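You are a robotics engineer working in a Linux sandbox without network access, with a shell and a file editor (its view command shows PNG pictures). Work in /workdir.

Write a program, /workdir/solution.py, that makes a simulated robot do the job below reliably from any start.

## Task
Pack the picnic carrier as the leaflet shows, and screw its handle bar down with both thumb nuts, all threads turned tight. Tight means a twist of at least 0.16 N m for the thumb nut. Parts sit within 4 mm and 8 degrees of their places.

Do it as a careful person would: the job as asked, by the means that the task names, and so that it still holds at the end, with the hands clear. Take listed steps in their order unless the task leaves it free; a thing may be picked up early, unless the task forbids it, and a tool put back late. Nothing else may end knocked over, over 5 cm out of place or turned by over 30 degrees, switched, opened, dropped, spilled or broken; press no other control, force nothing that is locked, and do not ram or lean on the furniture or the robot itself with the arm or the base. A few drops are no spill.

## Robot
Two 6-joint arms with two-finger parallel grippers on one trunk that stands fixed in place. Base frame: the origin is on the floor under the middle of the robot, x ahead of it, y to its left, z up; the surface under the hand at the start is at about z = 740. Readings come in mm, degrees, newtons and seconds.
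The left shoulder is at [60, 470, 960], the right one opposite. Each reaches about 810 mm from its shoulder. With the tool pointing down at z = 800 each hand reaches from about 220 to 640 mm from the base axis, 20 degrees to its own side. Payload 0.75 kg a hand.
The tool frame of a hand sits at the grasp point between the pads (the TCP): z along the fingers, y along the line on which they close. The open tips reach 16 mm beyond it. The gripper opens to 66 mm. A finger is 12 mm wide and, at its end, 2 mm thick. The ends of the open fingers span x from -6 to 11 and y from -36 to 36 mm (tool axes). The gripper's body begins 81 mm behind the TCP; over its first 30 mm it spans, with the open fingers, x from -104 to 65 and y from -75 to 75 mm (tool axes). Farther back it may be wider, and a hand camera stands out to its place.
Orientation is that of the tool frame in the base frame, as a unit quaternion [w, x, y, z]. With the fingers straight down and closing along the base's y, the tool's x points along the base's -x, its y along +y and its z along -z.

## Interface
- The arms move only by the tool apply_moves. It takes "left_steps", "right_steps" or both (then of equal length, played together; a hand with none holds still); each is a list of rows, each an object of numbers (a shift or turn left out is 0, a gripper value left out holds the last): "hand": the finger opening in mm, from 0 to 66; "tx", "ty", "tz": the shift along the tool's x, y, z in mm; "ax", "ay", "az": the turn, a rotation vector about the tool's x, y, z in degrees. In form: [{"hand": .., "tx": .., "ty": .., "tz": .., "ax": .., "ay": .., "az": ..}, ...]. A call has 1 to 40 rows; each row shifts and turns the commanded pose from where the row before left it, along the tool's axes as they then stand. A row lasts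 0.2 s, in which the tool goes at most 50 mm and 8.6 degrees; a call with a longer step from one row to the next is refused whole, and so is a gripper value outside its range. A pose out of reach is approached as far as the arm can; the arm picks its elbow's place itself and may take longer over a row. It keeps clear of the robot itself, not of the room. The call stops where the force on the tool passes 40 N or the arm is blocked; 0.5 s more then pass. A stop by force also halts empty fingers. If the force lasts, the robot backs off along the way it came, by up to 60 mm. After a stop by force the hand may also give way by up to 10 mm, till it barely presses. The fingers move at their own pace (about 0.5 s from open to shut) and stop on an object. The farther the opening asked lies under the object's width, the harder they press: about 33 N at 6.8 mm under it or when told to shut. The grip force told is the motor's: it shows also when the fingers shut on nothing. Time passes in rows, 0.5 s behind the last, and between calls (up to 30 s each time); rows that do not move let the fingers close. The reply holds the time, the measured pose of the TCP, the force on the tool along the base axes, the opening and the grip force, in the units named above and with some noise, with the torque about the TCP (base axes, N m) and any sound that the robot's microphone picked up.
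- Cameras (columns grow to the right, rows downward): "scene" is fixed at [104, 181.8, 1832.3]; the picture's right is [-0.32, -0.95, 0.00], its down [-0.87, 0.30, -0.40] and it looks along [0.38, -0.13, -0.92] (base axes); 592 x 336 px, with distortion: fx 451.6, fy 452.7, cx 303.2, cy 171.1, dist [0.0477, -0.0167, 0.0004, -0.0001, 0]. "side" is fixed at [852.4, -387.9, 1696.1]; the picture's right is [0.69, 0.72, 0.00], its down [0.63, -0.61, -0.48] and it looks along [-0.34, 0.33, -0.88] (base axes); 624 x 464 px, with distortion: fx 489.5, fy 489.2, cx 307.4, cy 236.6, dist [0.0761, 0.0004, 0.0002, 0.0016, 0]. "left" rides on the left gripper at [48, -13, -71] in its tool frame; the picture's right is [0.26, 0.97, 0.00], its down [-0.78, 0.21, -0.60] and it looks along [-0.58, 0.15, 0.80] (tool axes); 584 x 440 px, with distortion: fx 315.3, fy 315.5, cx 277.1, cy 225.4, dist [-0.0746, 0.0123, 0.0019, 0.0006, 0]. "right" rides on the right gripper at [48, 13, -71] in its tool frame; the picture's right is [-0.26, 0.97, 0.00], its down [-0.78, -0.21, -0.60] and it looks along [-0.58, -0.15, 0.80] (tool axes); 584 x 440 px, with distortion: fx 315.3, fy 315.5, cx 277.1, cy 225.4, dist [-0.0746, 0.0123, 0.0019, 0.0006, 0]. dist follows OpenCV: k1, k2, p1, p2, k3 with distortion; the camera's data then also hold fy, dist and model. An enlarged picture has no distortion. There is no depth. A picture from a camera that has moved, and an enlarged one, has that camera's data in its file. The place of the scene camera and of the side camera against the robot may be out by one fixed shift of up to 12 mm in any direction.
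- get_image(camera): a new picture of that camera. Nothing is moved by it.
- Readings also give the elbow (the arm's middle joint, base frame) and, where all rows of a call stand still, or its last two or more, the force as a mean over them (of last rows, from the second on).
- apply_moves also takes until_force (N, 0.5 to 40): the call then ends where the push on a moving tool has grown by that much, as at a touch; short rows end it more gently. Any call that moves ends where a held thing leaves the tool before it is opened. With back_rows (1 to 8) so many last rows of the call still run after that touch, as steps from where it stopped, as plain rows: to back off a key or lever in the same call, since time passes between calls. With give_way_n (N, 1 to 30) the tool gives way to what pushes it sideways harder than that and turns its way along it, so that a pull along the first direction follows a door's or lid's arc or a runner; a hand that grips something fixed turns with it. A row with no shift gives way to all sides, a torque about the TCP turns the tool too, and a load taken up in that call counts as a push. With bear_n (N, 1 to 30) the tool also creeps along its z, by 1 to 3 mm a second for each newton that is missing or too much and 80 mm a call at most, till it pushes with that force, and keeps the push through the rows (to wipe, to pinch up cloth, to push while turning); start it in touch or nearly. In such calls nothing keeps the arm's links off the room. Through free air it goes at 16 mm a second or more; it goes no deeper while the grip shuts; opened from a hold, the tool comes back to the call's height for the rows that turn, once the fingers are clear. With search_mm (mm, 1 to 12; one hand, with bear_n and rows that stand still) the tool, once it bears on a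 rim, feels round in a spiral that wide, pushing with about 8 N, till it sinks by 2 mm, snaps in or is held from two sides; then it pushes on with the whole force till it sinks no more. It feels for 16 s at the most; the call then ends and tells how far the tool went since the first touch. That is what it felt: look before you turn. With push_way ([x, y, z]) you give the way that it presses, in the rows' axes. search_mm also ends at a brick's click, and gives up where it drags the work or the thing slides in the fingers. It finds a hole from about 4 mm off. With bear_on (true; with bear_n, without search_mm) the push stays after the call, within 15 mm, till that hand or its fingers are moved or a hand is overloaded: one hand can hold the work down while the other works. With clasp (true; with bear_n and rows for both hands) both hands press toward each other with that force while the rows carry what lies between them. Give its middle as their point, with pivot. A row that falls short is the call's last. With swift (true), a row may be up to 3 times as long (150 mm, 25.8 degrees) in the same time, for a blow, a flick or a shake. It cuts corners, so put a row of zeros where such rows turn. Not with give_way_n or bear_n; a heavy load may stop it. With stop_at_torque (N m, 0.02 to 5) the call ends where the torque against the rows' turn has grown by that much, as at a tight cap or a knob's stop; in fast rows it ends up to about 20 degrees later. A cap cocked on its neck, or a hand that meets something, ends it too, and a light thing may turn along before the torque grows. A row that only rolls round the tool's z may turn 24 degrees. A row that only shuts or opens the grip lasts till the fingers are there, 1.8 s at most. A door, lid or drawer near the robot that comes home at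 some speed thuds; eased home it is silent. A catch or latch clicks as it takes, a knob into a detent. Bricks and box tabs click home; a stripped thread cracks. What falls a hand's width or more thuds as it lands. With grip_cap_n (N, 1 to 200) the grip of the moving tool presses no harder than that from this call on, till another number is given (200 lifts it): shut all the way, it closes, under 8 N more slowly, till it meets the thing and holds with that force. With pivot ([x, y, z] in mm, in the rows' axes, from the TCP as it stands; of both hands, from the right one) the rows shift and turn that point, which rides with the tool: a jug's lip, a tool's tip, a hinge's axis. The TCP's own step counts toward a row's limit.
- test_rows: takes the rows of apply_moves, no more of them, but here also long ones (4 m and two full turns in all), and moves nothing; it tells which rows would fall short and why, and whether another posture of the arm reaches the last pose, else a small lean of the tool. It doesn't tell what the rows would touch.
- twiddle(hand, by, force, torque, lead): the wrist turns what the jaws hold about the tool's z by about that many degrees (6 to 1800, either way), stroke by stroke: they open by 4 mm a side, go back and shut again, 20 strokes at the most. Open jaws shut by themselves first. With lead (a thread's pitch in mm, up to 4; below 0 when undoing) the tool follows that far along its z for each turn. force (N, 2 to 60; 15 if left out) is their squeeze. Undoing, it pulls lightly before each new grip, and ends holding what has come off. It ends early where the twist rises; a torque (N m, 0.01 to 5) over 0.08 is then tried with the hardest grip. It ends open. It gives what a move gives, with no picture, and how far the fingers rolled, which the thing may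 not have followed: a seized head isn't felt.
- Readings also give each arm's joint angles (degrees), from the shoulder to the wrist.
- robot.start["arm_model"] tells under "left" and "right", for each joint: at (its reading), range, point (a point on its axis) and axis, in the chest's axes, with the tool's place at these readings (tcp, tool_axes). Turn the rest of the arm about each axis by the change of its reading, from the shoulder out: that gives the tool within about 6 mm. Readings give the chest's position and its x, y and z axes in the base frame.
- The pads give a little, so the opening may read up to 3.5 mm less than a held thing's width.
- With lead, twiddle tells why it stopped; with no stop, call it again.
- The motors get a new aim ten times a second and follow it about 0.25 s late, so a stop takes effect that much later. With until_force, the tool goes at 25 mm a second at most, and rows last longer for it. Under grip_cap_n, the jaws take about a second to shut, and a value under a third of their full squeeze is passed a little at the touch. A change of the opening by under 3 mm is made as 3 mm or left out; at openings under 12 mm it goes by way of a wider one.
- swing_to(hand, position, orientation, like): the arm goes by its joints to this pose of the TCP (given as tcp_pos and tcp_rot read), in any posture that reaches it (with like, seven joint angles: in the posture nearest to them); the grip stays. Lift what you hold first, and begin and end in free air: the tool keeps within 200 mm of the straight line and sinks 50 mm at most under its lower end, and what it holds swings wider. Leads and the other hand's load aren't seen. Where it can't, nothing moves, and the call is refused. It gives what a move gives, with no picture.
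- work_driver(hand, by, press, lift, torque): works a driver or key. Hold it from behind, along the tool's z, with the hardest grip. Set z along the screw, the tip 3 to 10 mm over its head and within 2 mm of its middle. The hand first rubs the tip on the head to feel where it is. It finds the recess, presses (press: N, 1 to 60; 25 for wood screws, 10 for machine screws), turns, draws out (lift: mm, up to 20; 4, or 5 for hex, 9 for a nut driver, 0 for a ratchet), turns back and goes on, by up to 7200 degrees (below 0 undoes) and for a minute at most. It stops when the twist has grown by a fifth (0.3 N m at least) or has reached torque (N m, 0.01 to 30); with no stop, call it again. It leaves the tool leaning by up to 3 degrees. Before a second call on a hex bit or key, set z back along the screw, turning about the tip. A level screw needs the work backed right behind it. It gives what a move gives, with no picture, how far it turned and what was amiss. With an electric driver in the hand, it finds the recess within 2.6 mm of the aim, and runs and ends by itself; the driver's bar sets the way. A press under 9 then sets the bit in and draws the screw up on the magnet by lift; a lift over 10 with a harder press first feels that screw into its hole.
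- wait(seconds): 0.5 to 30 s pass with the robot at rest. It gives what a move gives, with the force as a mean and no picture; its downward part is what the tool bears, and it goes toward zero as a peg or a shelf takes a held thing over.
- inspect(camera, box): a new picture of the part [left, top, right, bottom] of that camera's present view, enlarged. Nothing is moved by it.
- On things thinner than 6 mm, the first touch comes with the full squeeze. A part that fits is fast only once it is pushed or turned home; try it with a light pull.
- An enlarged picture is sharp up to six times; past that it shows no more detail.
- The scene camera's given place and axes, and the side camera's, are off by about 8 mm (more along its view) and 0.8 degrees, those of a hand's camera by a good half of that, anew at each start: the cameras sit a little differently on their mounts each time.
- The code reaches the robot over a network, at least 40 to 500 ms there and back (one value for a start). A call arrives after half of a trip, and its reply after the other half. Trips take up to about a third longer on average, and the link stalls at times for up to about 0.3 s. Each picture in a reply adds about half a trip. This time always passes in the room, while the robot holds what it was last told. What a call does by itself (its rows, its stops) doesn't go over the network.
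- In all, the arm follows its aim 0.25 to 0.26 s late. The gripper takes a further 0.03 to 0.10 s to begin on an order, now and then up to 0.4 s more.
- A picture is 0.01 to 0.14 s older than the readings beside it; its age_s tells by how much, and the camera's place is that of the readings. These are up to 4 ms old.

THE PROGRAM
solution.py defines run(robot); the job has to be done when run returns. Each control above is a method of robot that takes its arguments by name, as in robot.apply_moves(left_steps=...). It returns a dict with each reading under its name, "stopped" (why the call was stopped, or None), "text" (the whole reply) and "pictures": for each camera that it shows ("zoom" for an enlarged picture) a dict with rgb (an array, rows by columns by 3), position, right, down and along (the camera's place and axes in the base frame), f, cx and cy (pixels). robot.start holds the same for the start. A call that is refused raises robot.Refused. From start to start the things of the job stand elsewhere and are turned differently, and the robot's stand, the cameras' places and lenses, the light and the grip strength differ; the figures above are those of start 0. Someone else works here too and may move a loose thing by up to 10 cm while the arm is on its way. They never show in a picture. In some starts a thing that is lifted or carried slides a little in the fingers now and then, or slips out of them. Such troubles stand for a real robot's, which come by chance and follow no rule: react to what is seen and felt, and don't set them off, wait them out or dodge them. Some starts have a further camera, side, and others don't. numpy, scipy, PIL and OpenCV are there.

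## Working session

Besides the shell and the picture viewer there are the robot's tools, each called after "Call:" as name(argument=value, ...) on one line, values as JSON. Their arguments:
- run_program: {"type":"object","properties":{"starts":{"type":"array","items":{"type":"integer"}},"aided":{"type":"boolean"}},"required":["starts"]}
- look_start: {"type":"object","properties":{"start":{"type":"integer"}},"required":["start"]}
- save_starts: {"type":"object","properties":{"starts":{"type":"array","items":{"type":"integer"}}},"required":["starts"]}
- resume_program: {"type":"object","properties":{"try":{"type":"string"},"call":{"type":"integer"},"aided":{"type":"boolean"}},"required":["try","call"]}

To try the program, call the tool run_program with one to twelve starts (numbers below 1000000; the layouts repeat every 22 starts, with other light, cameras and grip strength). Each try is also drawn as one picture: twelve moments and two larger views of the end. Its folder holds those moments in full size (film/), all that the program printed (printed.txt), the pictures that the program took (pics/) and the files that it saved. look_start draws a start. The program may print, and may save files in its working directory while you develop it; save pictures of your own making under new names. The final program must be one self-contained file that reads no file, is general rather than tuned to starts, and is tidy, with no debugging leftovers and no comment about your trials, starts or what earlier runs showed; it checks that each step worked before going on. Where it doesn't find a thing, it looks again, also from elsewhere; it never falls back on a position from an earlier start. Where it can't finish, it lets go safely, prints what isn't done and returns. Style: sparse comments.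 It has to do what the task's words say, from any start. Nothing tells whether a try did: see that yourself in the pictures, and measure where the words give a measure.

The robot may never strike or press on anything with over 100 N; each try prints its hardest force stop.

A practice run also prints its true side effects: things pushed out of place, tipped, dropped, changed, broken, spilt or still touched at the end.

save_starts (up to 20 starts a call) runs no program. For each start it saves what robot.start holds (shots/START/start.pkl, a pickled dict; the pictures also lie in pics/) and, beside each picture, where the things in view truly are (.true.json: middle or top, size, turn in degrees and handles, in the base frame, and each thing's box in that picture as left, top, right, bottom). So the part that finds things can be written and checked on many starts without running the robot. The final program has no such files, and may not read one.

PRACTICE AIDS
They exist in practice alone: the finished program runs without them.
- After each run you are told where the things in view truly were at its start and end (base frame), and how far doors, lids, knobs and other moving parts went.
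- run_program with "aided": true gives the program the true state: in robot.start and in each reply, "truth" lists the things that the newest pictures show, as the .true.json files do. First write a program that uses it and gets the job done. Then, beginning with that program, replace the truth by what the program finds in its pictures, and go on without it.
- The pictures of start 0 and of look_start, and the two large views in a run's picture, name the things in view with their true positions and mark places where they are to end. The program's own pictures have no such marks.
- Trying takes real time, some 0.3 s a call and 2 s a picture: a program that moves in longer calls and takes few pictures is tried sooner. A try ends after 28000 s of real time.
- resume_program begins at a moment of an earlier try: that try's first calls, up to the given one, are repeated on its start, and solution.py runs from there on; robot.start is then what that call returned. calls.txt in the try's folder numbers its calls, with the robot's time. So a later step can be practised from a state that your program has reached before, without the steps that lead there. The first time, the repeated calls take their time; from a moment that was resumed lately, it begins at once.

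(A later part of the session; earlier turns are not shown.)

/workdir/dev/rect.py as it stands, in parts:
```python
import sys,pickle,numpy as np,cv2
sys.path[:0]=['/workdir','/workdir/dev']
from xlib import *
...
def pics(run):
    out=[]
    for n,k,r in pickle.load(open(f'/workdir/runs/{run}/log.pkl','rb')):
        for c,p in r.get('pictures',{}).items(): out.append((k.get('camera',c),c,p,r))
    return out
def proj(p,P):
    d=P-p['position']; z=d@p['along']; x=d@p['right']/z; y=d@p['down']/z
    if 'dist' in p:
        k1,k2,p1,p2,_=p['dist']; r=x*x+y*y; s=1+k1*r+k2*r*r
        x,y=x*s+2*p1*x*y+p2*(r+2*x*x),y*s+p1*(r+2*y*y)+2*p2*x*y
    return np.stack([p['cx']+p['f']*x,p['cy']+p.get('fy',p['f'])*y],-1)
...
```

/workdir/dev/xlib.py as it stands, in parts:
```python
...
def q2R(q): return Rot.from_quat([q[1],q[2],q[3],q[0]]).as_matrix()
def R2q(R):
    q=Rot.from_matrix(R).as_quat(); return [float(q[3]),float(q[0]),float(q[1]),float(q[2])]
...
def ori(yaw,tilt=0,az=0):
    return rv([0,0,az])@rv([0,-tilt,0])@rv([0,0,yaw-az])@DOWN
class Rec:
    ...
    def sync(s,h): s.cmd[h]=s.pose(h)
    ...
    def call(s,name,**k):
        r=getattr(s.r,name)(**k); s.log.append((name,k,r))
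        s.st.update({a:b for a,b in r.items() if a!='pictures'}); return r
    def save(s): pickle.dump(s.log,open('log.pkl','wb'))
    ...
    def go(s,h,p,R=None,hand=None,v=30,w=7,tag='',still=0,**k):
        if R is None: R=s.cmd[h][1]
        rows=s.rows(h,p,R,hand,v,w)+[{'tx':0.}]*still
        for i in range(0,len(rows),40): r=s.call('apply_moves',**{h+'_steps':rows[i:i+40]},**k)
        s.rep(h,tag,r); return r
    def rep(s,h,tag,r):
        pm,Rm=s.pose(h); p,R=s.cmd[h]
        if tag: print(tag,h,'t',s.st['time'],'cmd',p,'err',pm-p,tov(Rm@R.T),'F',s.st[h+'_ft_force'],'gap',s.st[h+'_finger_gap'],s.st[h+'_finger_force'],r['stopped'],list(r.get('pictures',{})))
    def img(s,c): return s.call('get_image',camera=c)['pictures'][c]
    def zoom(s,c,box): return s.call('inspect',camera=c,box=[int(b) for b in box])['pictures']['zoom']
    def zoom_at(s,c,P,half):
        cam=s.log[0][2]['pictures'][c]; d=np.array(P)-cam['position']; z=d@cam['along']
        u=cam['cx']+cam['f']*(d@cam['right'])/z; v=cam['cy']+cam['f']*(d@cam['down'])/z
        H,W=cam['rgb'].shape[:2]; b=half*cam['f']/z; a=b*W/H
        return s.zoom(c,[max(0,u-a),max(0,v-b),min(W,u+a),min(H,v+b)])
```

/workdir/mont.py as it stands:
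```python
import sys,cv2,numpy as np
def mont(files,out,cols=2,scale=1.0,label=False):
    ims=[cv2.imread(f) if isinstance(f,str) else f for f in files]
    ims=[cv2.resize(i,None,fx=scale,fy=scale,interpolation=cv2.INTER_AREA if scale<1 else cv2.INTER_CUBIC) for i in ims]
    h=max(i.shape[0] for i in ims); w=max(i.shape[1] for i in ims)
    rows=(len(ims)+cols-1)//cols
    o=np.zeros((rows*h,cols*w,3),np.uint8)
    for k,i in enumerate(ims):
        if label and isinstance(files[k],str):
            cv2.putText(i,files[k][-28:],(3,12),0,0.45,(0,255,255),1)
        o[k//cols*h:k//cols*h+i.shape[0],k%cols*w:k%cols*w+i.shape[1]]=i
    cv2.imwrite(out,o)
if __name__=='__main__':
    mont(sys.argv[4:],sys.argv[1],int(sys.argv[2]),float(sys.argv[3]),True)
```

View /tmp/m.png

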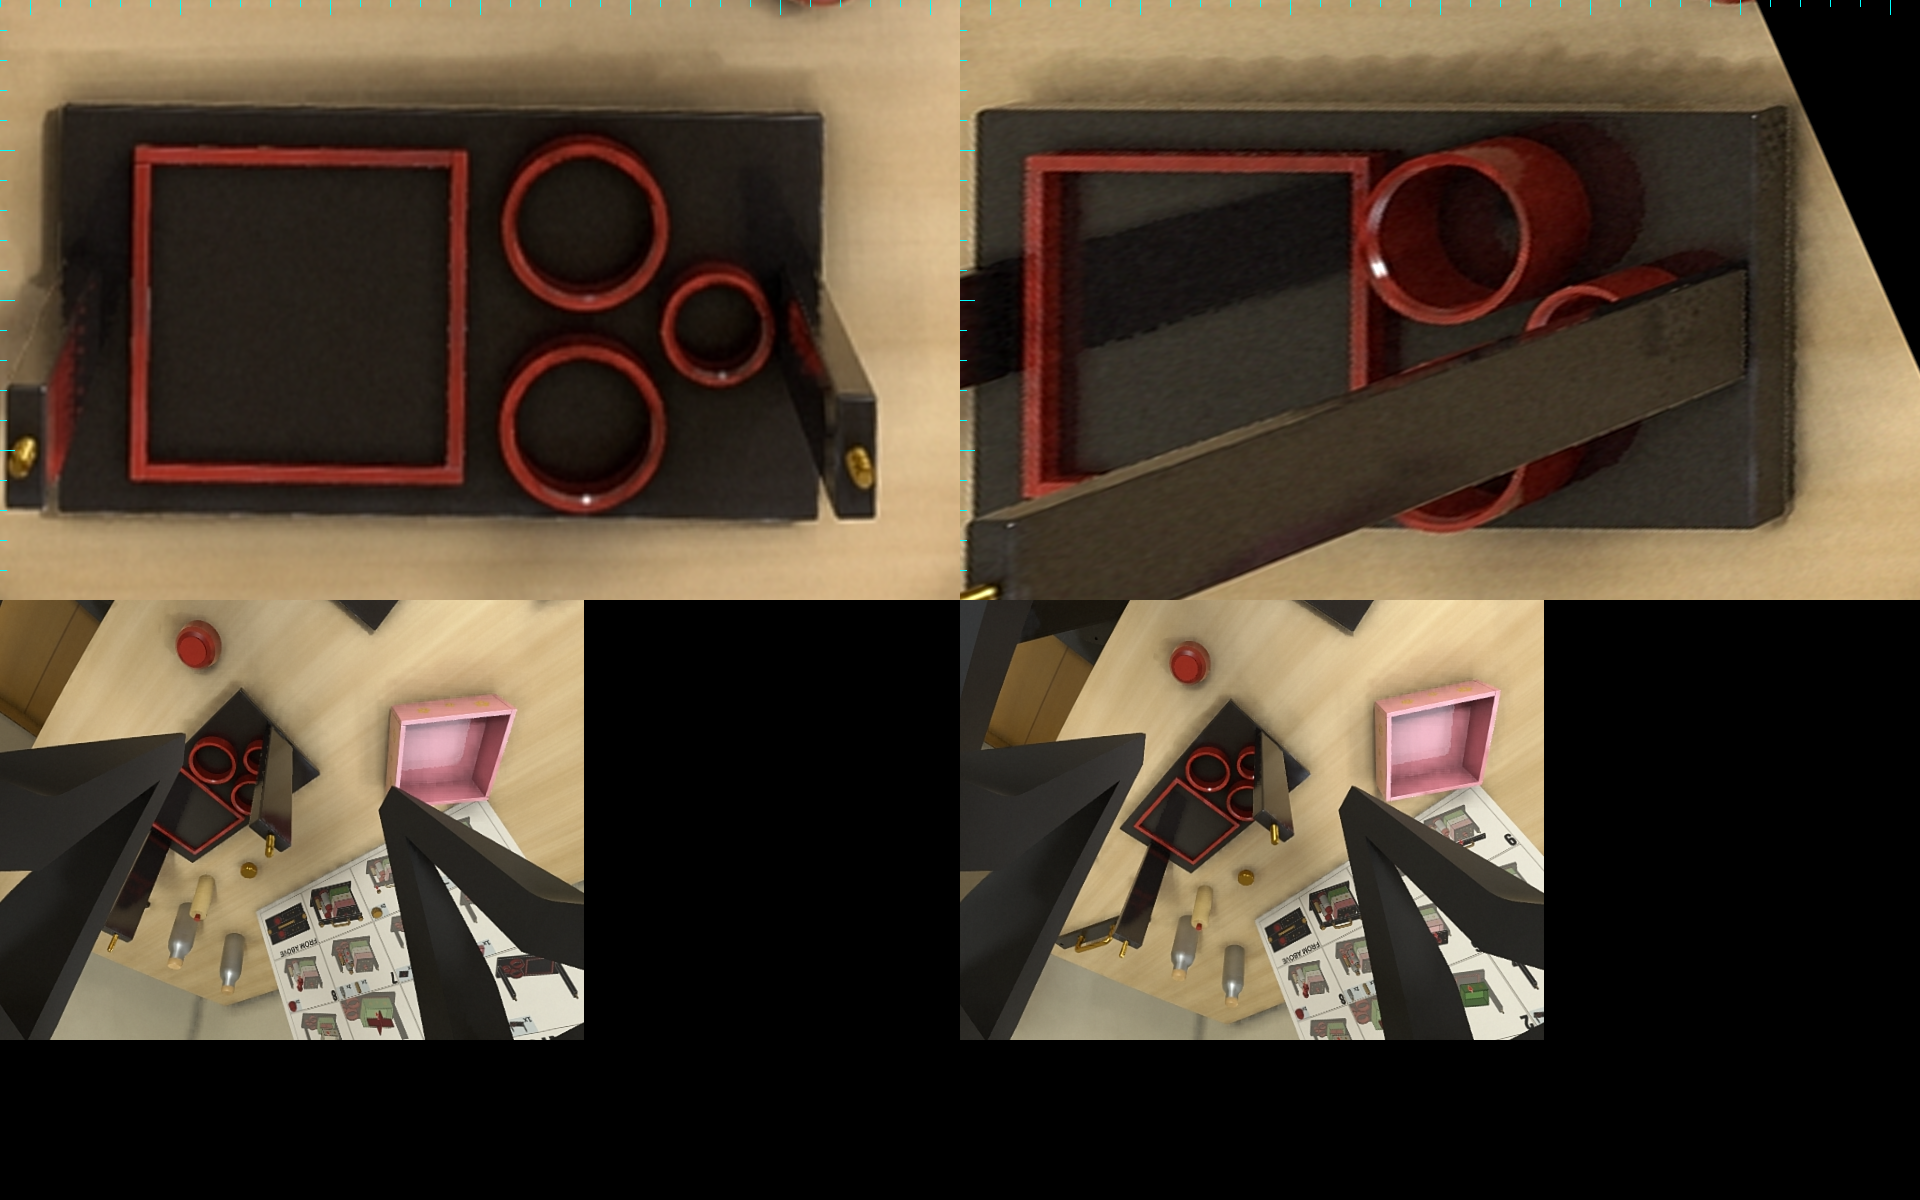

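```bash
cd /workdir; mkdir -p src; cat > src/a_geom.py <<'E'
"""Pack the picnic carrier and screw its handle bar down."""
import itertools

import cv2
import numpy as np
from scipy.ndimage import gaussian_filter1d, maximum_filter
from scipy.spatial import ConvexHull, cKDTree
from scipy.spatial.transform import Rotation

X, Y, Z = np.eye(3)
norm = np.linalg.norm


def turn(v):
    return Rotation.from_rotvec(np.radians(v)).as_matrix()


def turn_of(R):
    return np.degrees(Rotation.from_matrix(R).as_rotvec())


def pose(p=(0, 0, 0), R=None):
    T = np.eye(4)
    T[:3, 3] = p
    if R is not None:
        T[:3, :3] = R
    return T


def level(p, yaw=0.0):
    return pose(p, turn(Z * yaw))


def inv(T):
    return pose(-T[:3, :3].T @ T[:3, 3], T[:3, :3].T)


def put(T, P):
    return np.asarray(P, float) @ T[:3, :3].T + T[:3, 3]


def shifted(T, d):
    return pose(T[:3, 3] + d, T[:3, :3])


def nudged(T, x):
    """T shifted by x[:3] and turned about its own origin by x[3:], in the parent's axes."""
    return pose(T[:3, 3] + x[:3], turn(x[3:]) @ T[:3, :3])


def offset(A, B):
    """The nudge that takes B to A."""
    return np.r_[A[:3, 3] - B[:3, 3], turn_of(A[:3, :3] @ B[:3, :3].T)]


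def yaw_of(T):
    return np.degrees(np.arctan2(T[1, 0] - T[0, 1], T[0, 0] + T[1, 1]))


def tilt_of(T):
    return np.degrees(np.arccos(np.clip(T[2, 2], -1, 1)))


def wrap(a, period=360.0):
    return (a + period / 2) % period - period / 2


def unit(v):
    return v / (norm(v, axis=-1, keepdims=True) + 1e-12)


class Block:
    """A convex solid."""

    def __init__(self, corners, tag=''):
        self.corners, self.tag = np.array(corners, float), tag
        hull = ConvexHull(self.corners)
        eq = hull.equations
        self.planes = eq[np.unique(eq.round(4), axis=0, return_index=True)[1]]
        self.sides = []
        for f, others in enumerate(hull.neighbors):
            for g in others:
                if g > f and eq[f, :3] @ eq[g, :3] < 0.9999:
                    i, j = sorted(set(hull.simplices[f]) & set(hull.simplices[g]))
                    self.sides.append((i, j, eq[f, :3], eq[g, :3]))
        self.sides.sort(key=lambda side: side[:2])

    def edges(self, eye, step):
        for i, j, m, n in self.sides:
            a, b = self.corners[i], self.corners[j]
            facing = (m @ (eye - a) > 0, n @ (eye - a) > 0)
            if any(facing):
                count = max(1, int(norm(b - a) / step))
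                s = (np.arange(count)[:, None] + 0.5) / count
                yield a + s * (b - a), np.tile(unit(b - a), (count, 1)), not all(facing)

    def depth(self, P):
        return -(P @ self.planes[:, :3].T + self.planes[:, 3]).max(1)

    def hit(self, P, D, margin):
        """Distance along each ray (P, D) to this solid grown by margin."""
        height = P @ self.planes[:, :3].T + self.planes[:, 3] - margin
        rate = D @ self.planes[:, :3].T
        t = -height / np.where(np.abs(rate) < 1e-9, 1e-9, rate)
        enter = np.where(rate <= -1e-9, t, 0).max(1).clip(0)
        leave = np.where(rate > -1e-9, t, np.inf).min(1)
        return np.where(enter < leave, enter, np.inf)


def box(x0, x1, y0, y1, z0, z1, tag=''):
    return Block(list(itertools.product((x0, x1), (y0, y1), (z0, z1))), tag)


class Lathe:
    """A surface of revolution: a profile of (radius, height), run with the solid to its left."""

    def __init__(self, profile, at=None, tag=''):
        self.profile, self.tag = np.array(profile, float), tag
        self.at = np.eye(4) if at is None else at
        self.back = inv(self.at)
        run = unit(np.diff(self.profile, axis=0))
        self.normals = np.c_[run[:, 1], -run[:, 0]]

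    def edges(self, eye, step):
        e, R = put(self.back, eye), self.at[:3, :3]
        reach, bearing = np.hypot(e[0], e[1]), np.arctan2(e[1], e[0])
        for k, (r, z) in enumerate(self.profile):
            pair = self.normals[[k - 1, k % len(self.normals)]]
            if r < 0.1 or k == len(self.normals):
                continue
            count = max(10, int(2 * np.pi * r / step))
            a = bearing + (np.arange(count) + 0.5) * 2 * np.pi / count
            facing = pair[:, :1] * (reach * np.cos(a - bearing) - r) + pair[:, 1:] * (e[2] - z) > 0
            P = np.c_[r * np.cos(a), r * np.sin(a), np.full(count, z)]
            T = np.c_[-np.sin(a), np.cos(a), np.zeros(count)]
            rim = facing[0] != facing[1]
            yield put(self.at, P[rim]), T[rim] @ R.T, True
            if pair[0] @ pair[1] < 0.85:
                yield put(self.at, P[facing.all(0)]), T[facing.all(0)] @ R.T, False
        for (r0, z0), (r1, z1), (nr, nz) in zip(self.profile, self.profile[1:], self.normals):
            c = (nr * r0 - nz * (e[2] - z0)) / (nr * reach + 1e-12)
            if nr < 0.05 or abs(c) >= 1:
                continue
            count = max(1, int(np.hypot(r1 - r0, z1 - z0) / step))
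            s = (np.arange(count)[:, None] + 0.5) / count
            for a in (bearing + np.arccos(c), bearing - np.arccos(c)):
                p = put(self.at, [r0 * np.cos(a), r0 * np.sin(a), z0])
                q = put(self.at, [r1 * np.cos(a), r1 * np.sin(a), z1])
                yield p + s * (q - p), np.tile(unit(q - p), (count, 1)), True

    def hit(self, P, D, margin):
        P, D = put(self.back, P), D @ self.at[:3, :3]
        nr, nz = self.normals.T
        (r0, z0), (r1, z1) = ((e + margin * self.normals).T for e in (self.profile[:-1], self.profile[1:]))
        z1 = np.where(np.abs(z1 - z0) < 1e-3, z0 - 1e-3 * nz, z1)
        slope = (r1 - r0) / (z1 - z0)
        u, v = r0 + slope * (P[:, 2:] - z0), slope * D[:, 2:]
        a = (D[:, :2] ** 2).sum(1, keepdims=True) - v * v
        b = (P[:, :2] * D[:, :2]).sum(1, keepdims=True) - u * v
        c = (P[:, :2] ** 2).sum(1, keepdims=True) - u * u
        root = np.sqrt(np.maximum(b * b - a * c, 0))
        best = np.full(len(P), np.inf)
        for t in ((-b + root) / (a + 1e-12), (-b - root) / (a + 1e-12)):
            z = P[:, 2:] + t * D[:, 2:]
            good = (root > 0) & (t > 0) & ((z - z0) * (z - z1) <= 0)
            best = np.minimum(best, np.where(good, t, np.inf).min(1))
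        return best
E
cat > dev/bundle.py <<'E'
# development only: joint fit of shape parameters and view poses
import sys,pickle
sys.path[:0]=['/workdir','/workdir/dev','/workdir/src']
from a_geom import *
from rect import pics
from mont import mont
np.set_printoptions(precision=2,suppress=True,linewidth=170)
class V:
    def __init__(s,p):
        s.p=p; s.T=pose(p['position'],np.c_[p['right'],p['down'],p['along']])
        u,_,v=np.linalg.svd(s.T[:3,:3]); s.T[:3,:3]=u@v
        s.im=p['rgb'].astype(np.float32); s.H,s.W=s.im.shape[:2]; s.mask=None
    def px(s,Q):
        p=s.p; x=Q[...,0]/Q[...,2]; y=Q[...,1]/Q[...,2]
        if 'dist' in p:
            k1,k2,p1,p2,_=p['dist']; r=np.minimum(x*x+y*y,2.5); k=1+k1*r+k2*r*r
            x,y=x*k+2*p1*x*y+p2*(r+2*x*x),y*k+p1*(r+2*y*y)+2*p2*x*y
        return np.stack([p['cx']+p['f']*x,p['cy']+p.get('fy',p['f'])*y],-1)
def outline(solids,eye,step):
    Ps,Ts,S,I=[],[],[],[]
    for k,s in enumerate(solids):
        if s.tag=='hide': continue
        for P,T,sil in s.edges(eye,step): Ps.append(P);Ts.append(T);S+= [sil]*len(P); I+=[k]*len(P)
    return np.vstack(Ps),np.vstack(Ts),np.array(S),np.array(I)
def visible(solids,P,eye):
    D=unit(eye-P); ok=np.ones(len(P),bool)
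    for s in solids: ok&=~(s.hit(P+0.3*D,D,-0.15)<norm(eye-P,axis=1))
    return ok
def sample(v,solids,M,pxstep=4):
    eye=inv(M)[:3,3]; step=max(0.8,pxstep*norm(eye)/v.p['f'])
    P,T,S,I=outline(solids,eye,step); Q=put(M,P); uv=v.px(Q)
    ok=visible(solids,P,eye)&(Q[:,2]>20)&(uv[:,0]>3)&(uv[:,1]>3)&(uv[:,0]<v.W-4)&(uv[:,1]<v.H-4)
    if v.mask is not None: ok[ok]=~v.mask[uv[ok,1].astype(int),uv[ok,0].astype(int)]
    t=unit(v.px(put(M,P+0.05*T))-uv); n=np.c_[-t[:,1],t[:,0]]
    return P[ok],T[ok],n[ok],uv[ok],S[ok],I[ok]
def profiles(v,uv,n,L):
    s=np.arange(-L,L+.01,.5); t=np.c_[n[:,1],-n[:,0]]; acc=0
    for o in(-1.5,0,1.5):
        g=(uv[:,None]+s[None,:,None]*n[:,None]+o*t[:,None]).astype(np.float32)
        acc=acc+cv2.remap(v.im,g[...,0],g[...,1],cv2.INTER_LINEAR,borderMode=cv2.BORDER_REPLICATE)
    d=gaussian_filter1d(acc/3,1.4,axis=1,order=1)*2
    return s,norm(d,axis=2)
def match(v,uv,n,L):
    s,g=profiles(v,uv,n,L+2)
    pk=(g[:,1:-1]>g[:,2:])&(g[:,1:-1]>=g[:,:-2]); gg=g[:,1:-1]
    sc=np.where(pk,gg/(gg+10),0)*np.exp(-.5*(s[1:-1]/L*1.6)**2); k=sc.argmax(1); i=np.arange(len(k))
    a,b,c=g[i,k],g[i,k+1],g[i,k+2]
    return s[k+1]+.25*(a-c)/np.minimum(a-2*b+c,-1e-6),np.where(sc[i,k]>0,b*b/(b*b+64),0)
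def shiftsearch(v,uv,n,R):
    s,g=profiles(v,uv,n,R*1.42+2); g=g/(g+10); g=gaussian_filter1d(g,2,axis=1)
    d=np.stack(np.meshgrid(np.arange(-R,R+1,1.5),np.arange(-R,R+1,1.5)),-1).reshape(-1,2)
    k=((n@d.T-s[0])*2).round().astype(int); sc=np.take_along_axis(g,k,1).mean(0)
    return d[sc.argmax()],sc.max()
def jac(v,M,P,n):
    Q=put(M,P); c=Q.mean(0); u0=v.px(Q); J=[]
    for k in range(6):
        d=np.eye(3)[k] if k<3 else np.radians(1)*np.cross(np.eye(3)[k-3],Q-M[:3,3])
        J.append(((v.px(Q+1e-3*d)-u0)*n).sum(1)*1e3)
    return np.array(J).T
def refine(v,solids,M,Ls=(8,6,4,3,2,2),prior=(30,30,30,5,5,5)):
    M0=M
    for L in Ls:
        P,T,n,uv,S,I=sample(v,solids,M)
        if len(P)<10: return M,0
        r,w=match(v,uv,n,L); J=jac(v,M,P,n); x=np.zeros(6); Pi=np.diag(1/np.array(prior,float)**2)*10
        for _ in range(4):
            ww=w/(1+((r-J@x)/(L/4))**2)**2
            x=np.linalg.solve(J.T@(J*ww[:,None])+Pi,J.T@(ww*r)-Pi@offset(M,M0))
        M=nudged(M,x)
    return M,float((w*np.exp(-.5*(r/.7)**2)).mean())
def locate(v,solids,M,R=30,rots=(0,),**k):
    best=(M,-1)
    for a in rots:
        M1=pose(R=turn(Z*a))@M
        P,T,n,uv,S,I=sample(v,solids,M1,6)
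        if len(P)<10: continue
        d,sc=shiftsearch(v,uv,n,R); z=put(M1,P)[:,2].mean()
        c=refine(v,solids,shifted(M1,np.r_[d*z/v.p['f'],0]),**k)
        if c[1]>best[1]: best=c
    return best
def draw(v,solids,M,k=1,crop=False,step=4):
    im=cv2.resize(v.p['rgb'][...,::-1].copy(),None,fx=k,fy=k,interpolation=cv2.INTER_CUBIC)
    uv=sample(v,solids,M,step)[3]
    for u in uv: cv2.circle(im,tuple(((u+.5)*k*16-8).astype(int)),8,(255,255,0),-1,cv2.LINE_AA,4)
    if crop and len(uv):
        a=np.maximum((uv.min(0)-10)*k,0).astype(int); b=((uv.max(0)+10)*k).astype(int); im=im[a[1]:b[1],a[0]:b[0]]
    return im
def bundle(views,Ms,make,par,free,iters=6,L=2.5,prior=(30,30,30,5,5,5)):
    par=dict(par); Ms=list(Ms)
    for it in range(iters):
        solids=make(par); H=np.eye(len(free))*.5; g=np.zeros(len(free))
        alt=[make({**par,k:par[k]+.05}) for k in free]
        for i,v in enumerate(views):
            Ms[i],sc=refine(v,solids,Ms[i],(L,L),prior); M=Ms[i]
            P,T,n,uv,S,I=sample(v,solids,M)
            if len(P)<10: continue
            r,w=match(v,uv,n,L); w=w/(1+(r/(L/3))**2)**2; J=jac(v,M,P,n); eye=inv(M)[:3,3]; K=[]
            step=max(0.8,4*norm(eye)/v.p['f'])
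            for a in alt:
                Pa,Ta,_,_=outline(a,eye,step); dist,j=cKDTree(np.c_[Pa,np.abs(Ta)*3]).query(np.c_[P,np.abs(T)*3])
                d=Pa[j]-P; d-=Ta[j]*(d*Ta[j]).sum(1,keepdims=True); d[dist>.3]=0
                K.append(((v.px(put(M,P+d))-uv)*n).sum(1)/.05)
            K=np.array(K).T; A=np.linalg.inv(J.T@(J*w[:,None])+np.diag(10/np.array(prior,float)**2)); B=K.T@(J*w[:,None])
            H+=K.T@(K*w[:,None])-B@A@B.T; g+=K.T@(w*r)-B@A@(J.T@(w*r))
        d=np.linalg.solve(H,g)*1.5
        for k,x in zip(free,d): par[k]+=float(np.clip(x,-1,1))
    print({k:round(par[k],2) for k in free})
    return par,Ms
def fingermask(v):
    im=v.im; d=(im.max(2)<95)&(im.max(2)-im.min(2)<28)
    return d
def ring(x,y,ri,ro,z0,z1): return Lathe([(ri,z0),(ro,z0),(ro,z1),(ri,z1),(ri,z0)],pose((x,y,0)))
def walls(cx,o,i,z0,z1): return [box(cx-o,cx+o,i,o,z0,z1),box(cx-o,cx+o,-o,-i,z0,z1),box(cx-o,cx-i,-i,i,z0,z1),box(cx+i,cx+o,-i,i,z0,z1)]
def frame(p):
    g=type('g',(),p)
    s=[box(-g.L,g.L,-g.W,g.W,0,g.h)]+walls(g.cx,g.o,g.i,g.h,g.rh)
    s+=[ring(g.rx,k*g.ry,g.ri,g.ro,g.h,g.rz) for k in(1,-1)]+[ring(g.sx,0,g.si,g.so,g.h,g.sz)]
    for k in(1,-1):
        s+=[box(k*g.px-g.pt,k*g.px+g.pt,-g.pw,g.pw,g.h,g.ph),Lathe([(0,g.ph),(g.sr,g.ph),(g.sr,g.top-.8),(g.sr-.8,g.top),(0,g.top)],pose((k*g.px,0,0)))]
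    return s
FR=dict(L=127,W=68,h=10,cx=-47,o=55,i=50,rh=14,rx=47.5,ry=33,ri=23.3,ro=27.5,rz=27,sx=92,si=15.3,so=19,sz=27,px=120,pt=6,pw=18,ph=174,sr=3,top=192)
def true_pose(t): return level([*t['centre'][:2],740],t['yaw'])
E
cat > dev/b1.py <<'E'
from bundle import *
views=[];Ms=[];S=frame(FR)
for run in('005_start0','005_start8'):
    P=pics(run); T=true_pose(P[0][3]['truth'][0]); Zs=[p for p in P if p[1]=='zoom']
    for p in (Zs[0],Zs[14]):
        v=V(p[2]); M,sc=locate(v,S,inv(v.T)@T,60,(-1.5,0,1.5)); print(sc,offset(v.T@M,T)); views.append(v);Ms.append(M)
par,Ms=bundle(views,Ms,frame,FR,[k for k in FR if k not in('L',)],8,3)
mont([draw(v,frame(par),M,1.6) for v,M in zip(views,Ms)],'/tmp/m.png',2)
E
cd dev; time python3 b1.py
```

```text
0.6251166271101649 [ 5.32  5.37  1.33  0.47 -0.32  0.76]
0.5729518707116668 [0.63 2.15 0.25 0.33 0.01 0.26]
0.5934206423514674 [  4.62 -13.55  -2.55  -0.21  -0.    -0.64]
0.5460825658076245 [ 1.18 -9.93 13.05 -0.41 -0.22 -0.17]
{'W': 68.04, 'h': 8.23, 'cx': -47.39, 'o': 54.96, 'i': 50.22, 'rh': 13.91, 'rx': 46.96, 'ry': 33.0, 'ri': 23.42, 'ro': 27.06, 'rz': 25.25, 'sx': 90.92, 'si': 15.06, 'so': 18.13, 'sz': 25.12, 'px': 119.26, 'pt': 5.31, 'pw': 17.81, 'ph': 169.49, 'sr': 2.74, 'top': 187.7}
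real	0m5.474s
user	0m6.687s
sys	0m0.252s
```

View /tmp/m.png

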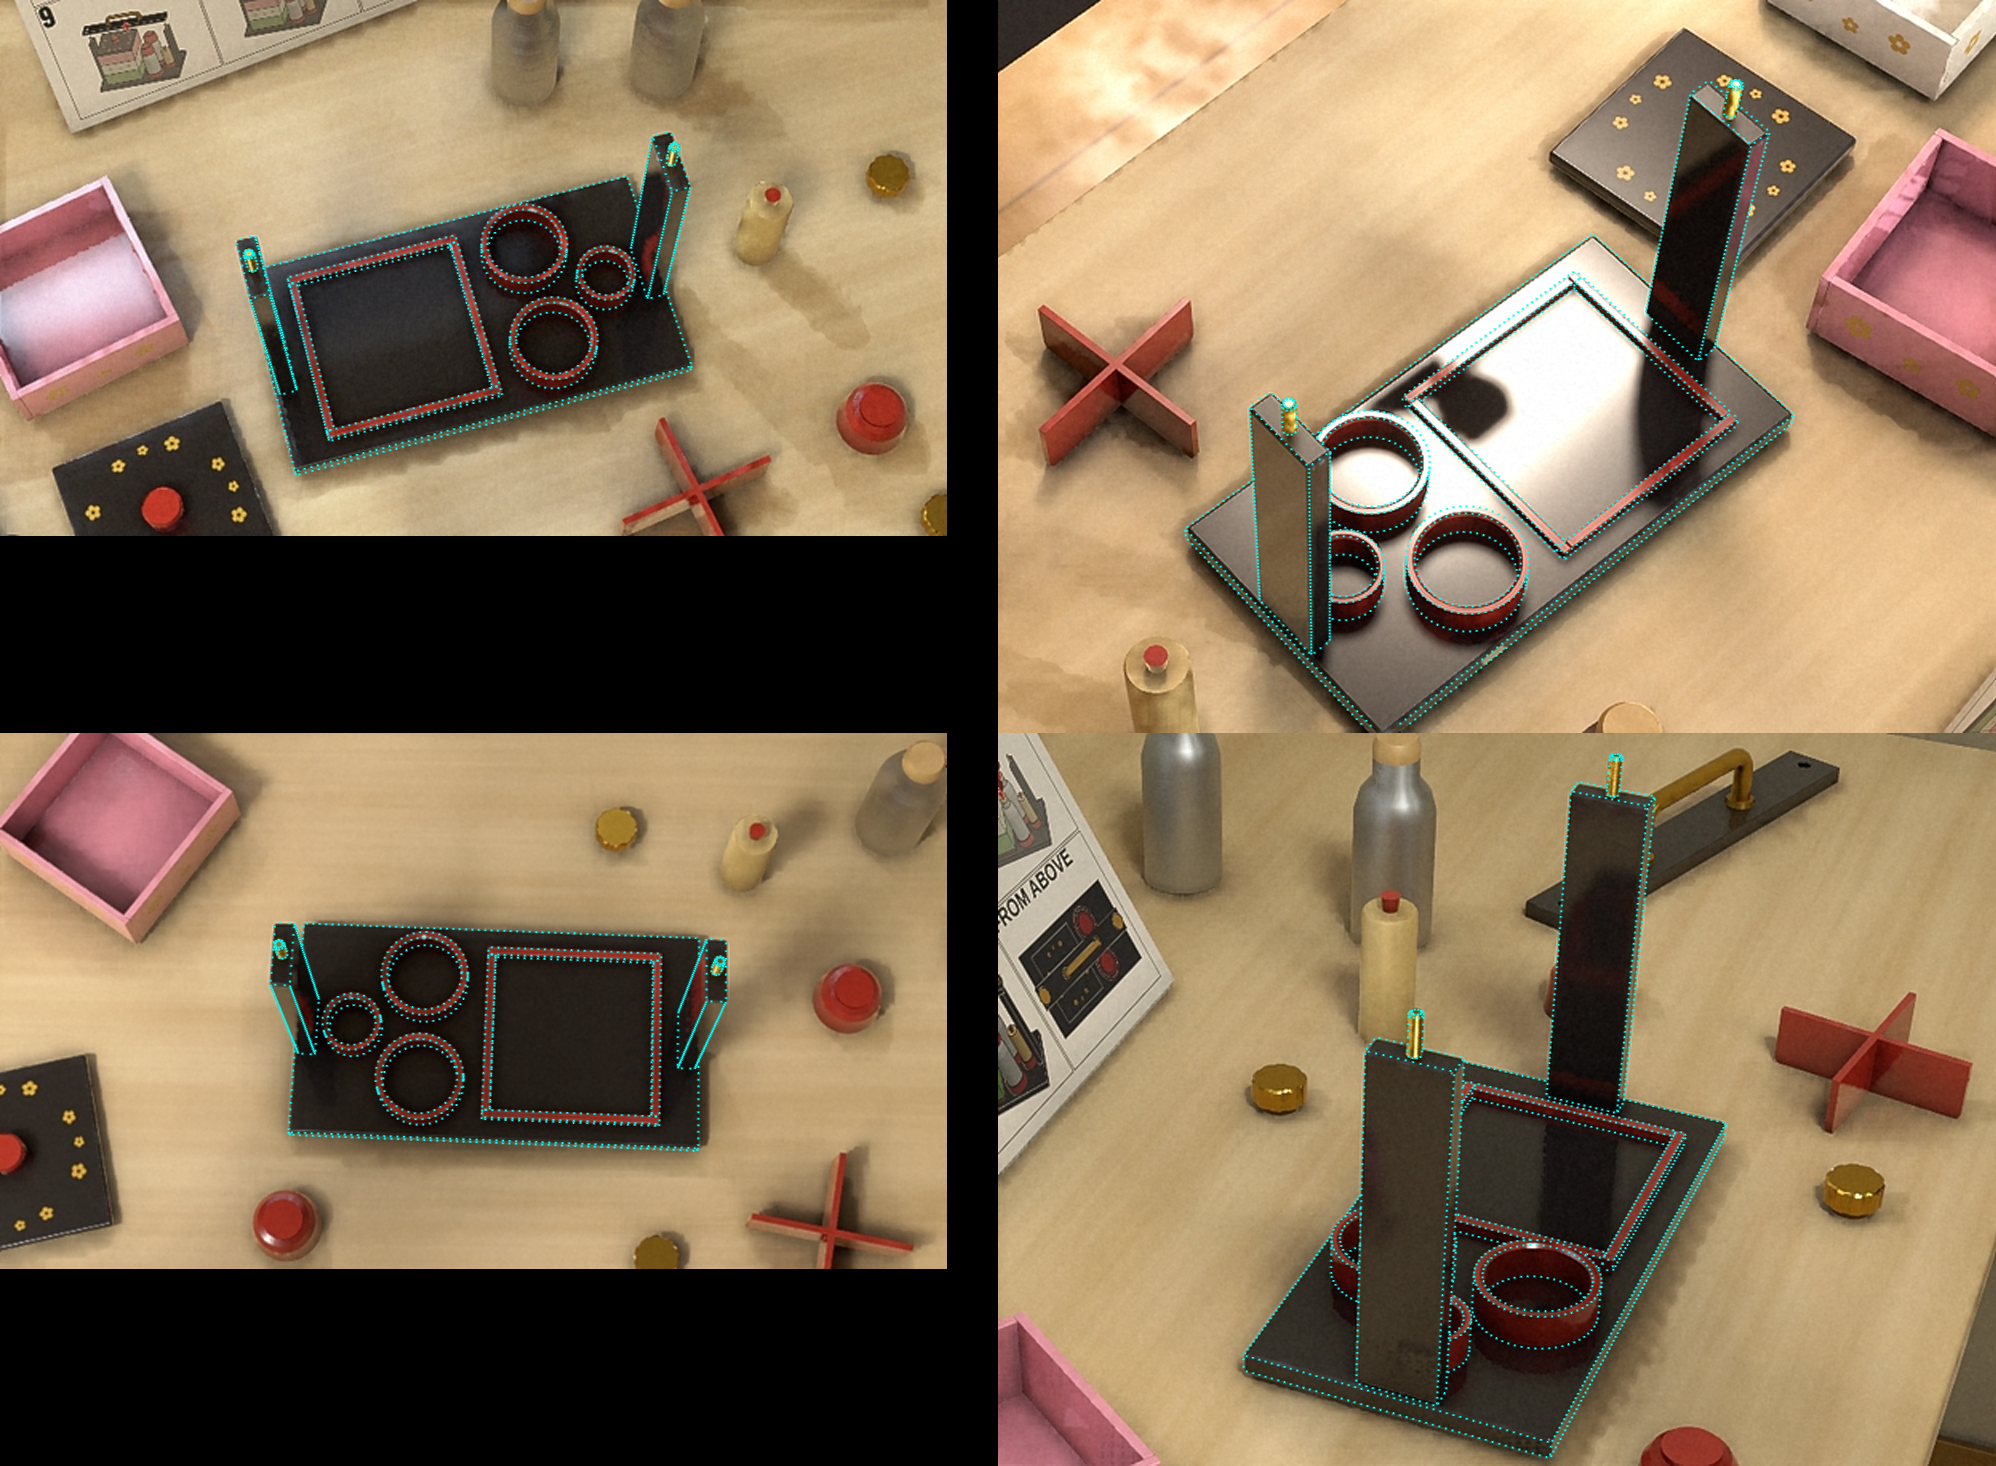

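```bash
cd /workdir; cat > dev/f0.py <<'E'
from bundle import *
from xlib import q2R
for s in (0,1,2,3,4,5,22,23):
    d=pickle.load(open(f'/workdir/shots/{s}/start.pkl','rb'))
    for h in('left','right'):
        p=d['pictures'][h]; T=inv(pose(d[h+'_tcp_pos'],q2R(d[h+'_tcp_rot'])))@V(p).T
        print(s,h,T[:3,3],T[:3,2],T[:3,0],p['f'],p['cx'],p['cy'],p['dist'],d[h+'_finger_gap'])
mont([f'/workdir/shots/{s}/pics/000_{h}.png' for s in (1,2,3,8) for h in('left','right')]+['/workdir/shots/9/pics/000_left.png'],'/tmp/m.png',3)
E
cd dev; python3 f0.py
```

```text
0 left [ 47.14 -13.37 -70.83] [-0.58  0.15  0.8 ] [0.26 0.97 0.  ] 315.3 277.1 225.4 [-0.07  0.01  0.    0.    0.  ] 65.9
0 right [ 48.51  12.9  -70.92] [-0.58 -0.15  0.8 ] [-0.26  0.97  0.  ] 315.3 277.1 225.4 [-0.07  0.01  0.    0.    0.  ] 65.9
1 left [ 48.99 -13.54 -71.19] [-0.58  0.15  0.8 ] [0.26 0.97 0.  ] 315.3 277.1 225.4 [-0.07  0.01  0.    0.    0.  ] 66.0
1 right [ 47.37  12.86 -70.8 ] [-0.58 -0.15  0.8 ] [-0.26  0.97 -0.  ] 315.3 277.1 225.4 [-0.07  0.01  0.    0.    0.  ] 66.0
2 left [ 49.51 -13.62 -70.67] [-0.58  0.15  0.8 ] [0.26 0.97 0.  ] 315.3 277.1 225.4 [-0.07  0.01  0.    0.    0.  ] 66.0
2 right [ 47.34  12.93 -71.  ] [-0.58 -0.15  0.8 ] [-0.26  0.97  0.  ] 315.3 277.1 225.4 [-0.07  0.01  0.    0.    0.  ] 66.0
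3 left [ 49.55 -13.1  -70.6 ] [-0.58  0.15  0.8 ] [0.26 0.97 0.  ] 315.3 277.1 225.4 [-0.07  0.01  0.    0.    0.  ] 66.0
3 right [ 47.21  12.7  -70.44] [-0.58 -0.15  0.8 ] [-0.26  0.97  0.  ] 315.3 277.1 225.4 [-0.07  0.01  0.    0.    0.  ] 66.0
4 left [ 47.19 -11.85 -70.79] [-0.58  0.15  0.8 ] [0.26 0.97 0.  ] 315.3 277.1 225.4 [-0.07  0.01  0.    0.    0.  ] 66.0
4 right [ 48.63  12.56 -70.93] [-0.58 -0.15  0.8 ] [-0.26  0.97 -0.  ] 315.3 277.1 225.4 [-0.07  0.01  0.    0.    0.  ] 66.0
5 left [ 48.8  -13.27 -70.9 ] [-0.58  0.15  0.8 ] [0.26 0.97 0.  ] 315.3 277.1 225.4 [-0.07  0.01  0.    0.    0.  ] 65.9
5 right [ 47.74  13.34 -70.9 ] [-0.58 -0.15  0.8 ] [-0.26  0.97  0.  ] 315.3 277.1 225.4 [-0.07  0.01  0.    0.    0.  ] 65.9
22 left [ 47.65 -11.12 -70.75] [-0.58  0.15  0.8 ] [0.25 0.97 0.  ] 315.3 277.1 225.4 [-0.07  0.01  0.    0.    0.  ] 66.1
22 right [ 48.57  12.06 -70.53] [-0.58 -0.15  0.8 ] [-0.26  0.97  0.  ] 315.3 277.1 225.4 [-0.07  0.01  0.    0.    0.  ] 66.1
23 left [ 48.55 -13.73 -70.65] [-0.58  0.15  0.8 ] [ 0.25  0.97 -0.  ] 315.3 277.1 225.4 [-0.07  0.01  0.    0.    0.  ] 65.9
23 right [ 47.59  13.3  -70.89] [-0.58 -0.15  0.8 ] [-0.26  0.97  0.  ] 315.3 277.1 225.4 [-0.07  0.01  0.    0.    0.  ] 65.9
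```

View /tmp/m.png

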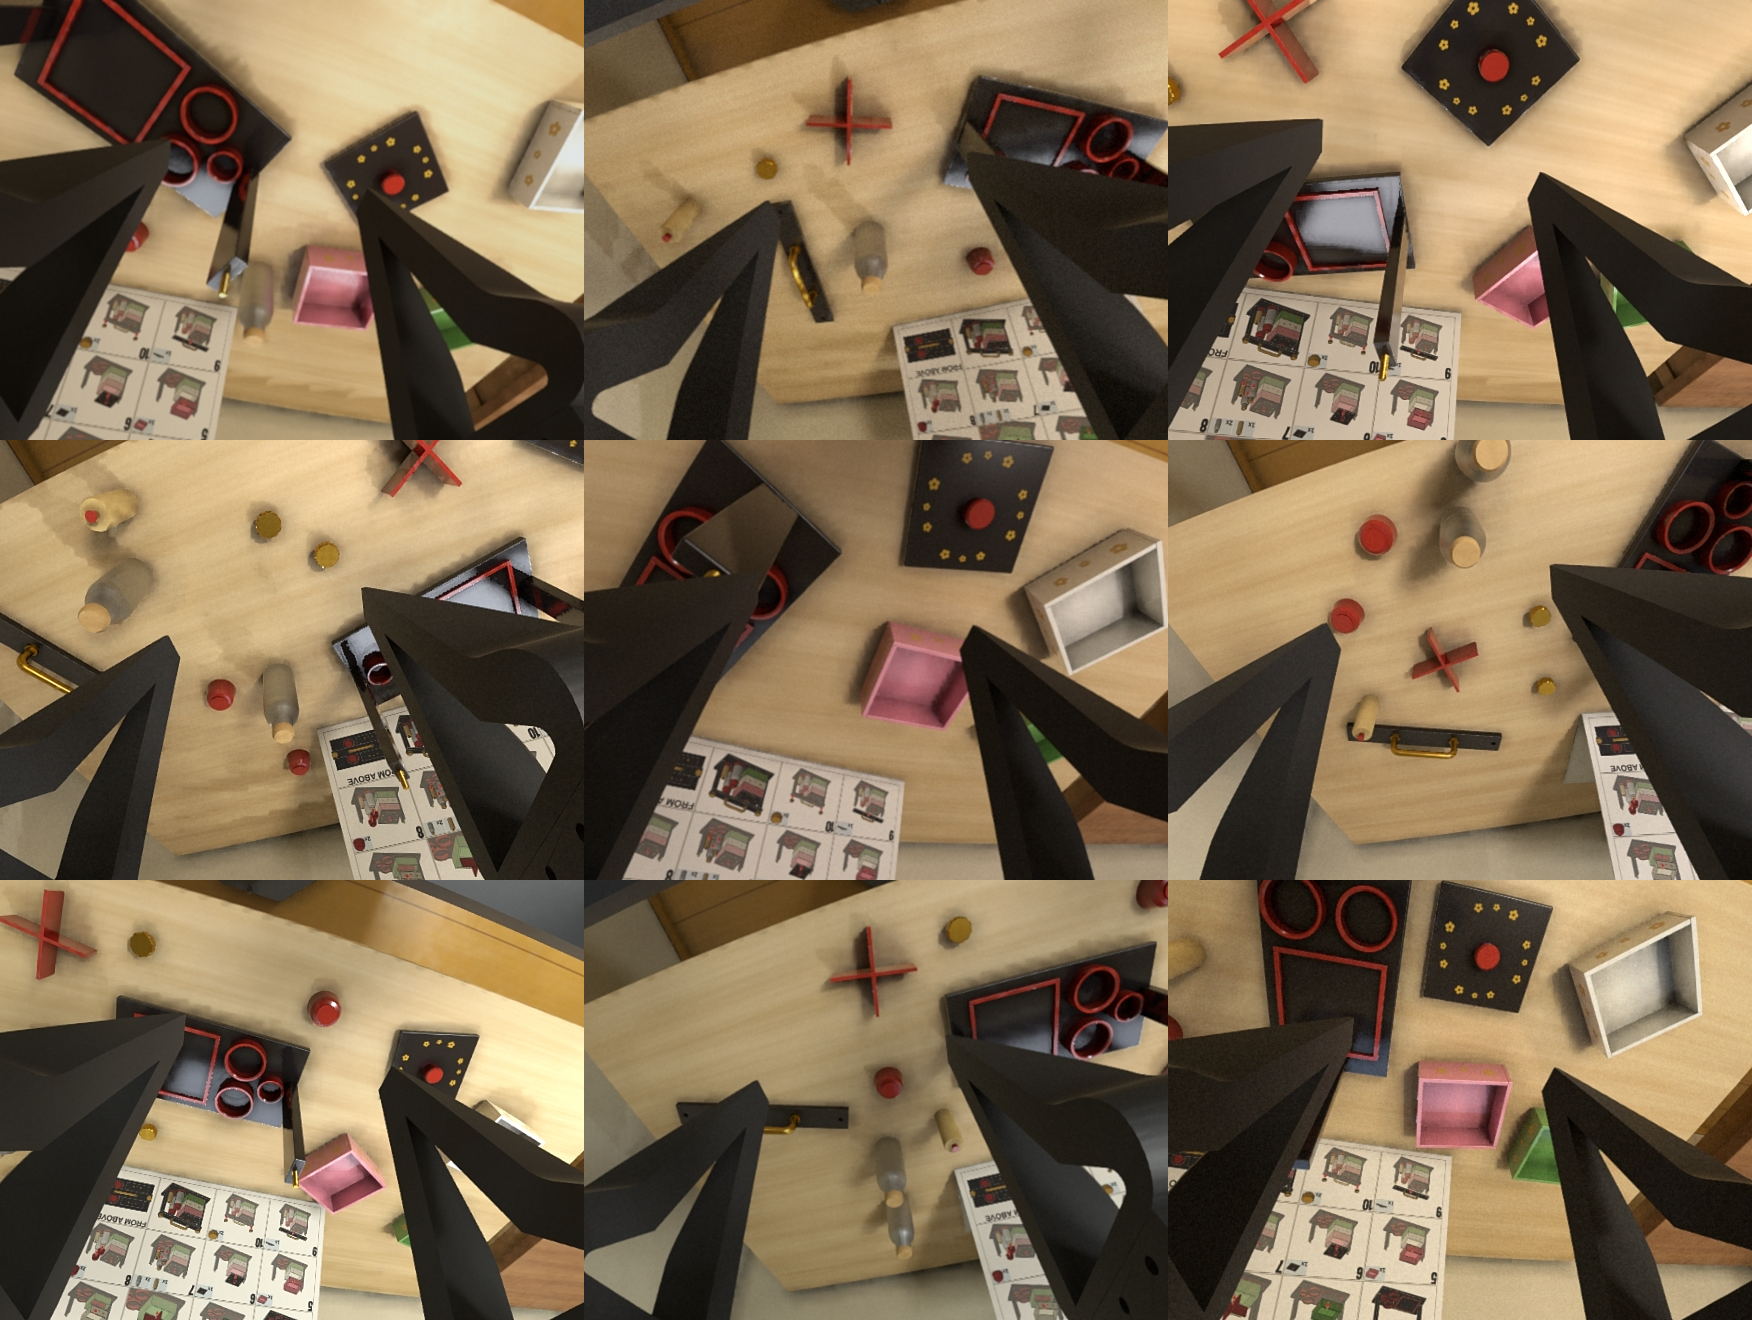

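```bash
cd /workdir; cat > dev/x3.py <<'E'
def run(robot):
    r=Rec(robot)
    try:
        T=robot.start['truth']
        r.go('left',[200,300,1100],ori(0)); r.go('right',[200,-300,1100],ori(0))
        r.zoom_at('scene',T[0]['centre'],160); r.zoom_at('side',T[0]['centre'],160)
        rng=np.random.default_rng(2)
        F=np.array(T[0]['centre']); F[2]=760
        for h,s in (('left',1),('right',-1)):
            r.go(h,[520,s*620,960],ori(0))
            for g in (66,45,25,8):
                r.go(h,r.cmd[h][0],hand=g,still=3); r.img(h); r.zoom(h,[130,70,430,296])
            r.go(h,[400,s*300,1050],ori(0),hand=66)
            S=np.array([60,s*470])
            for k in range(22):
                p=np.array([rng.uniform(F[0]-170,F[0]+40),F[1]+s*rng.uniform(0,170),rng.uniform(985,1060)])
                az=np.degrees(np.arctan2(p[1]-s*470,p[0]-60)); tilt=rng.uniform(0,30) if k%2 else 0
                lim=545+180*np.sin(np.radians(tilt))
                if np.hypot(*(p[:2]-S))>lim: p[:2]=S+lim*np.array([np.cos(np.radians(az)),np.sin(np.radians(az))])
                look=np.degrees(np.arctan2(F[1]-p[1],F[0]-p[0]))
                yaw=look+rng.uniform(-25,25)+(180 if tilt>15 else 0)
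                yaw=az+np.clip((yaw-az+180)%360-180,-150,150)
                R=ori(yaw,tilt,az)
                x=r.call('swing_to',hand=h,position=list(map(float,p)),orientation=R2q(R)) if k%4==0 else None
                if x: r.cmd[h]=(p,R); r.rep(h,'swing',x)
                else:
                    for a in np.linspace(yaw0,yaw-az,4)[1:-1]: r.go(h,r.cmd[h][0],ori(az0+a,tilt0,az0))
                    r.go(h,p,R,still=2,tag='go')
                yaw0,az0,tilt0=yaw-az,az,tilt
                r.img(h)
            r.call('swing_to',hand=h,position=[200,s*300,1100],orientation=R2q(ori(0))); r.sync(h)
    finally: r.save()
E
cat dev/xlib.py dev/x3.py > solution.py
```

```text
(no output)
```

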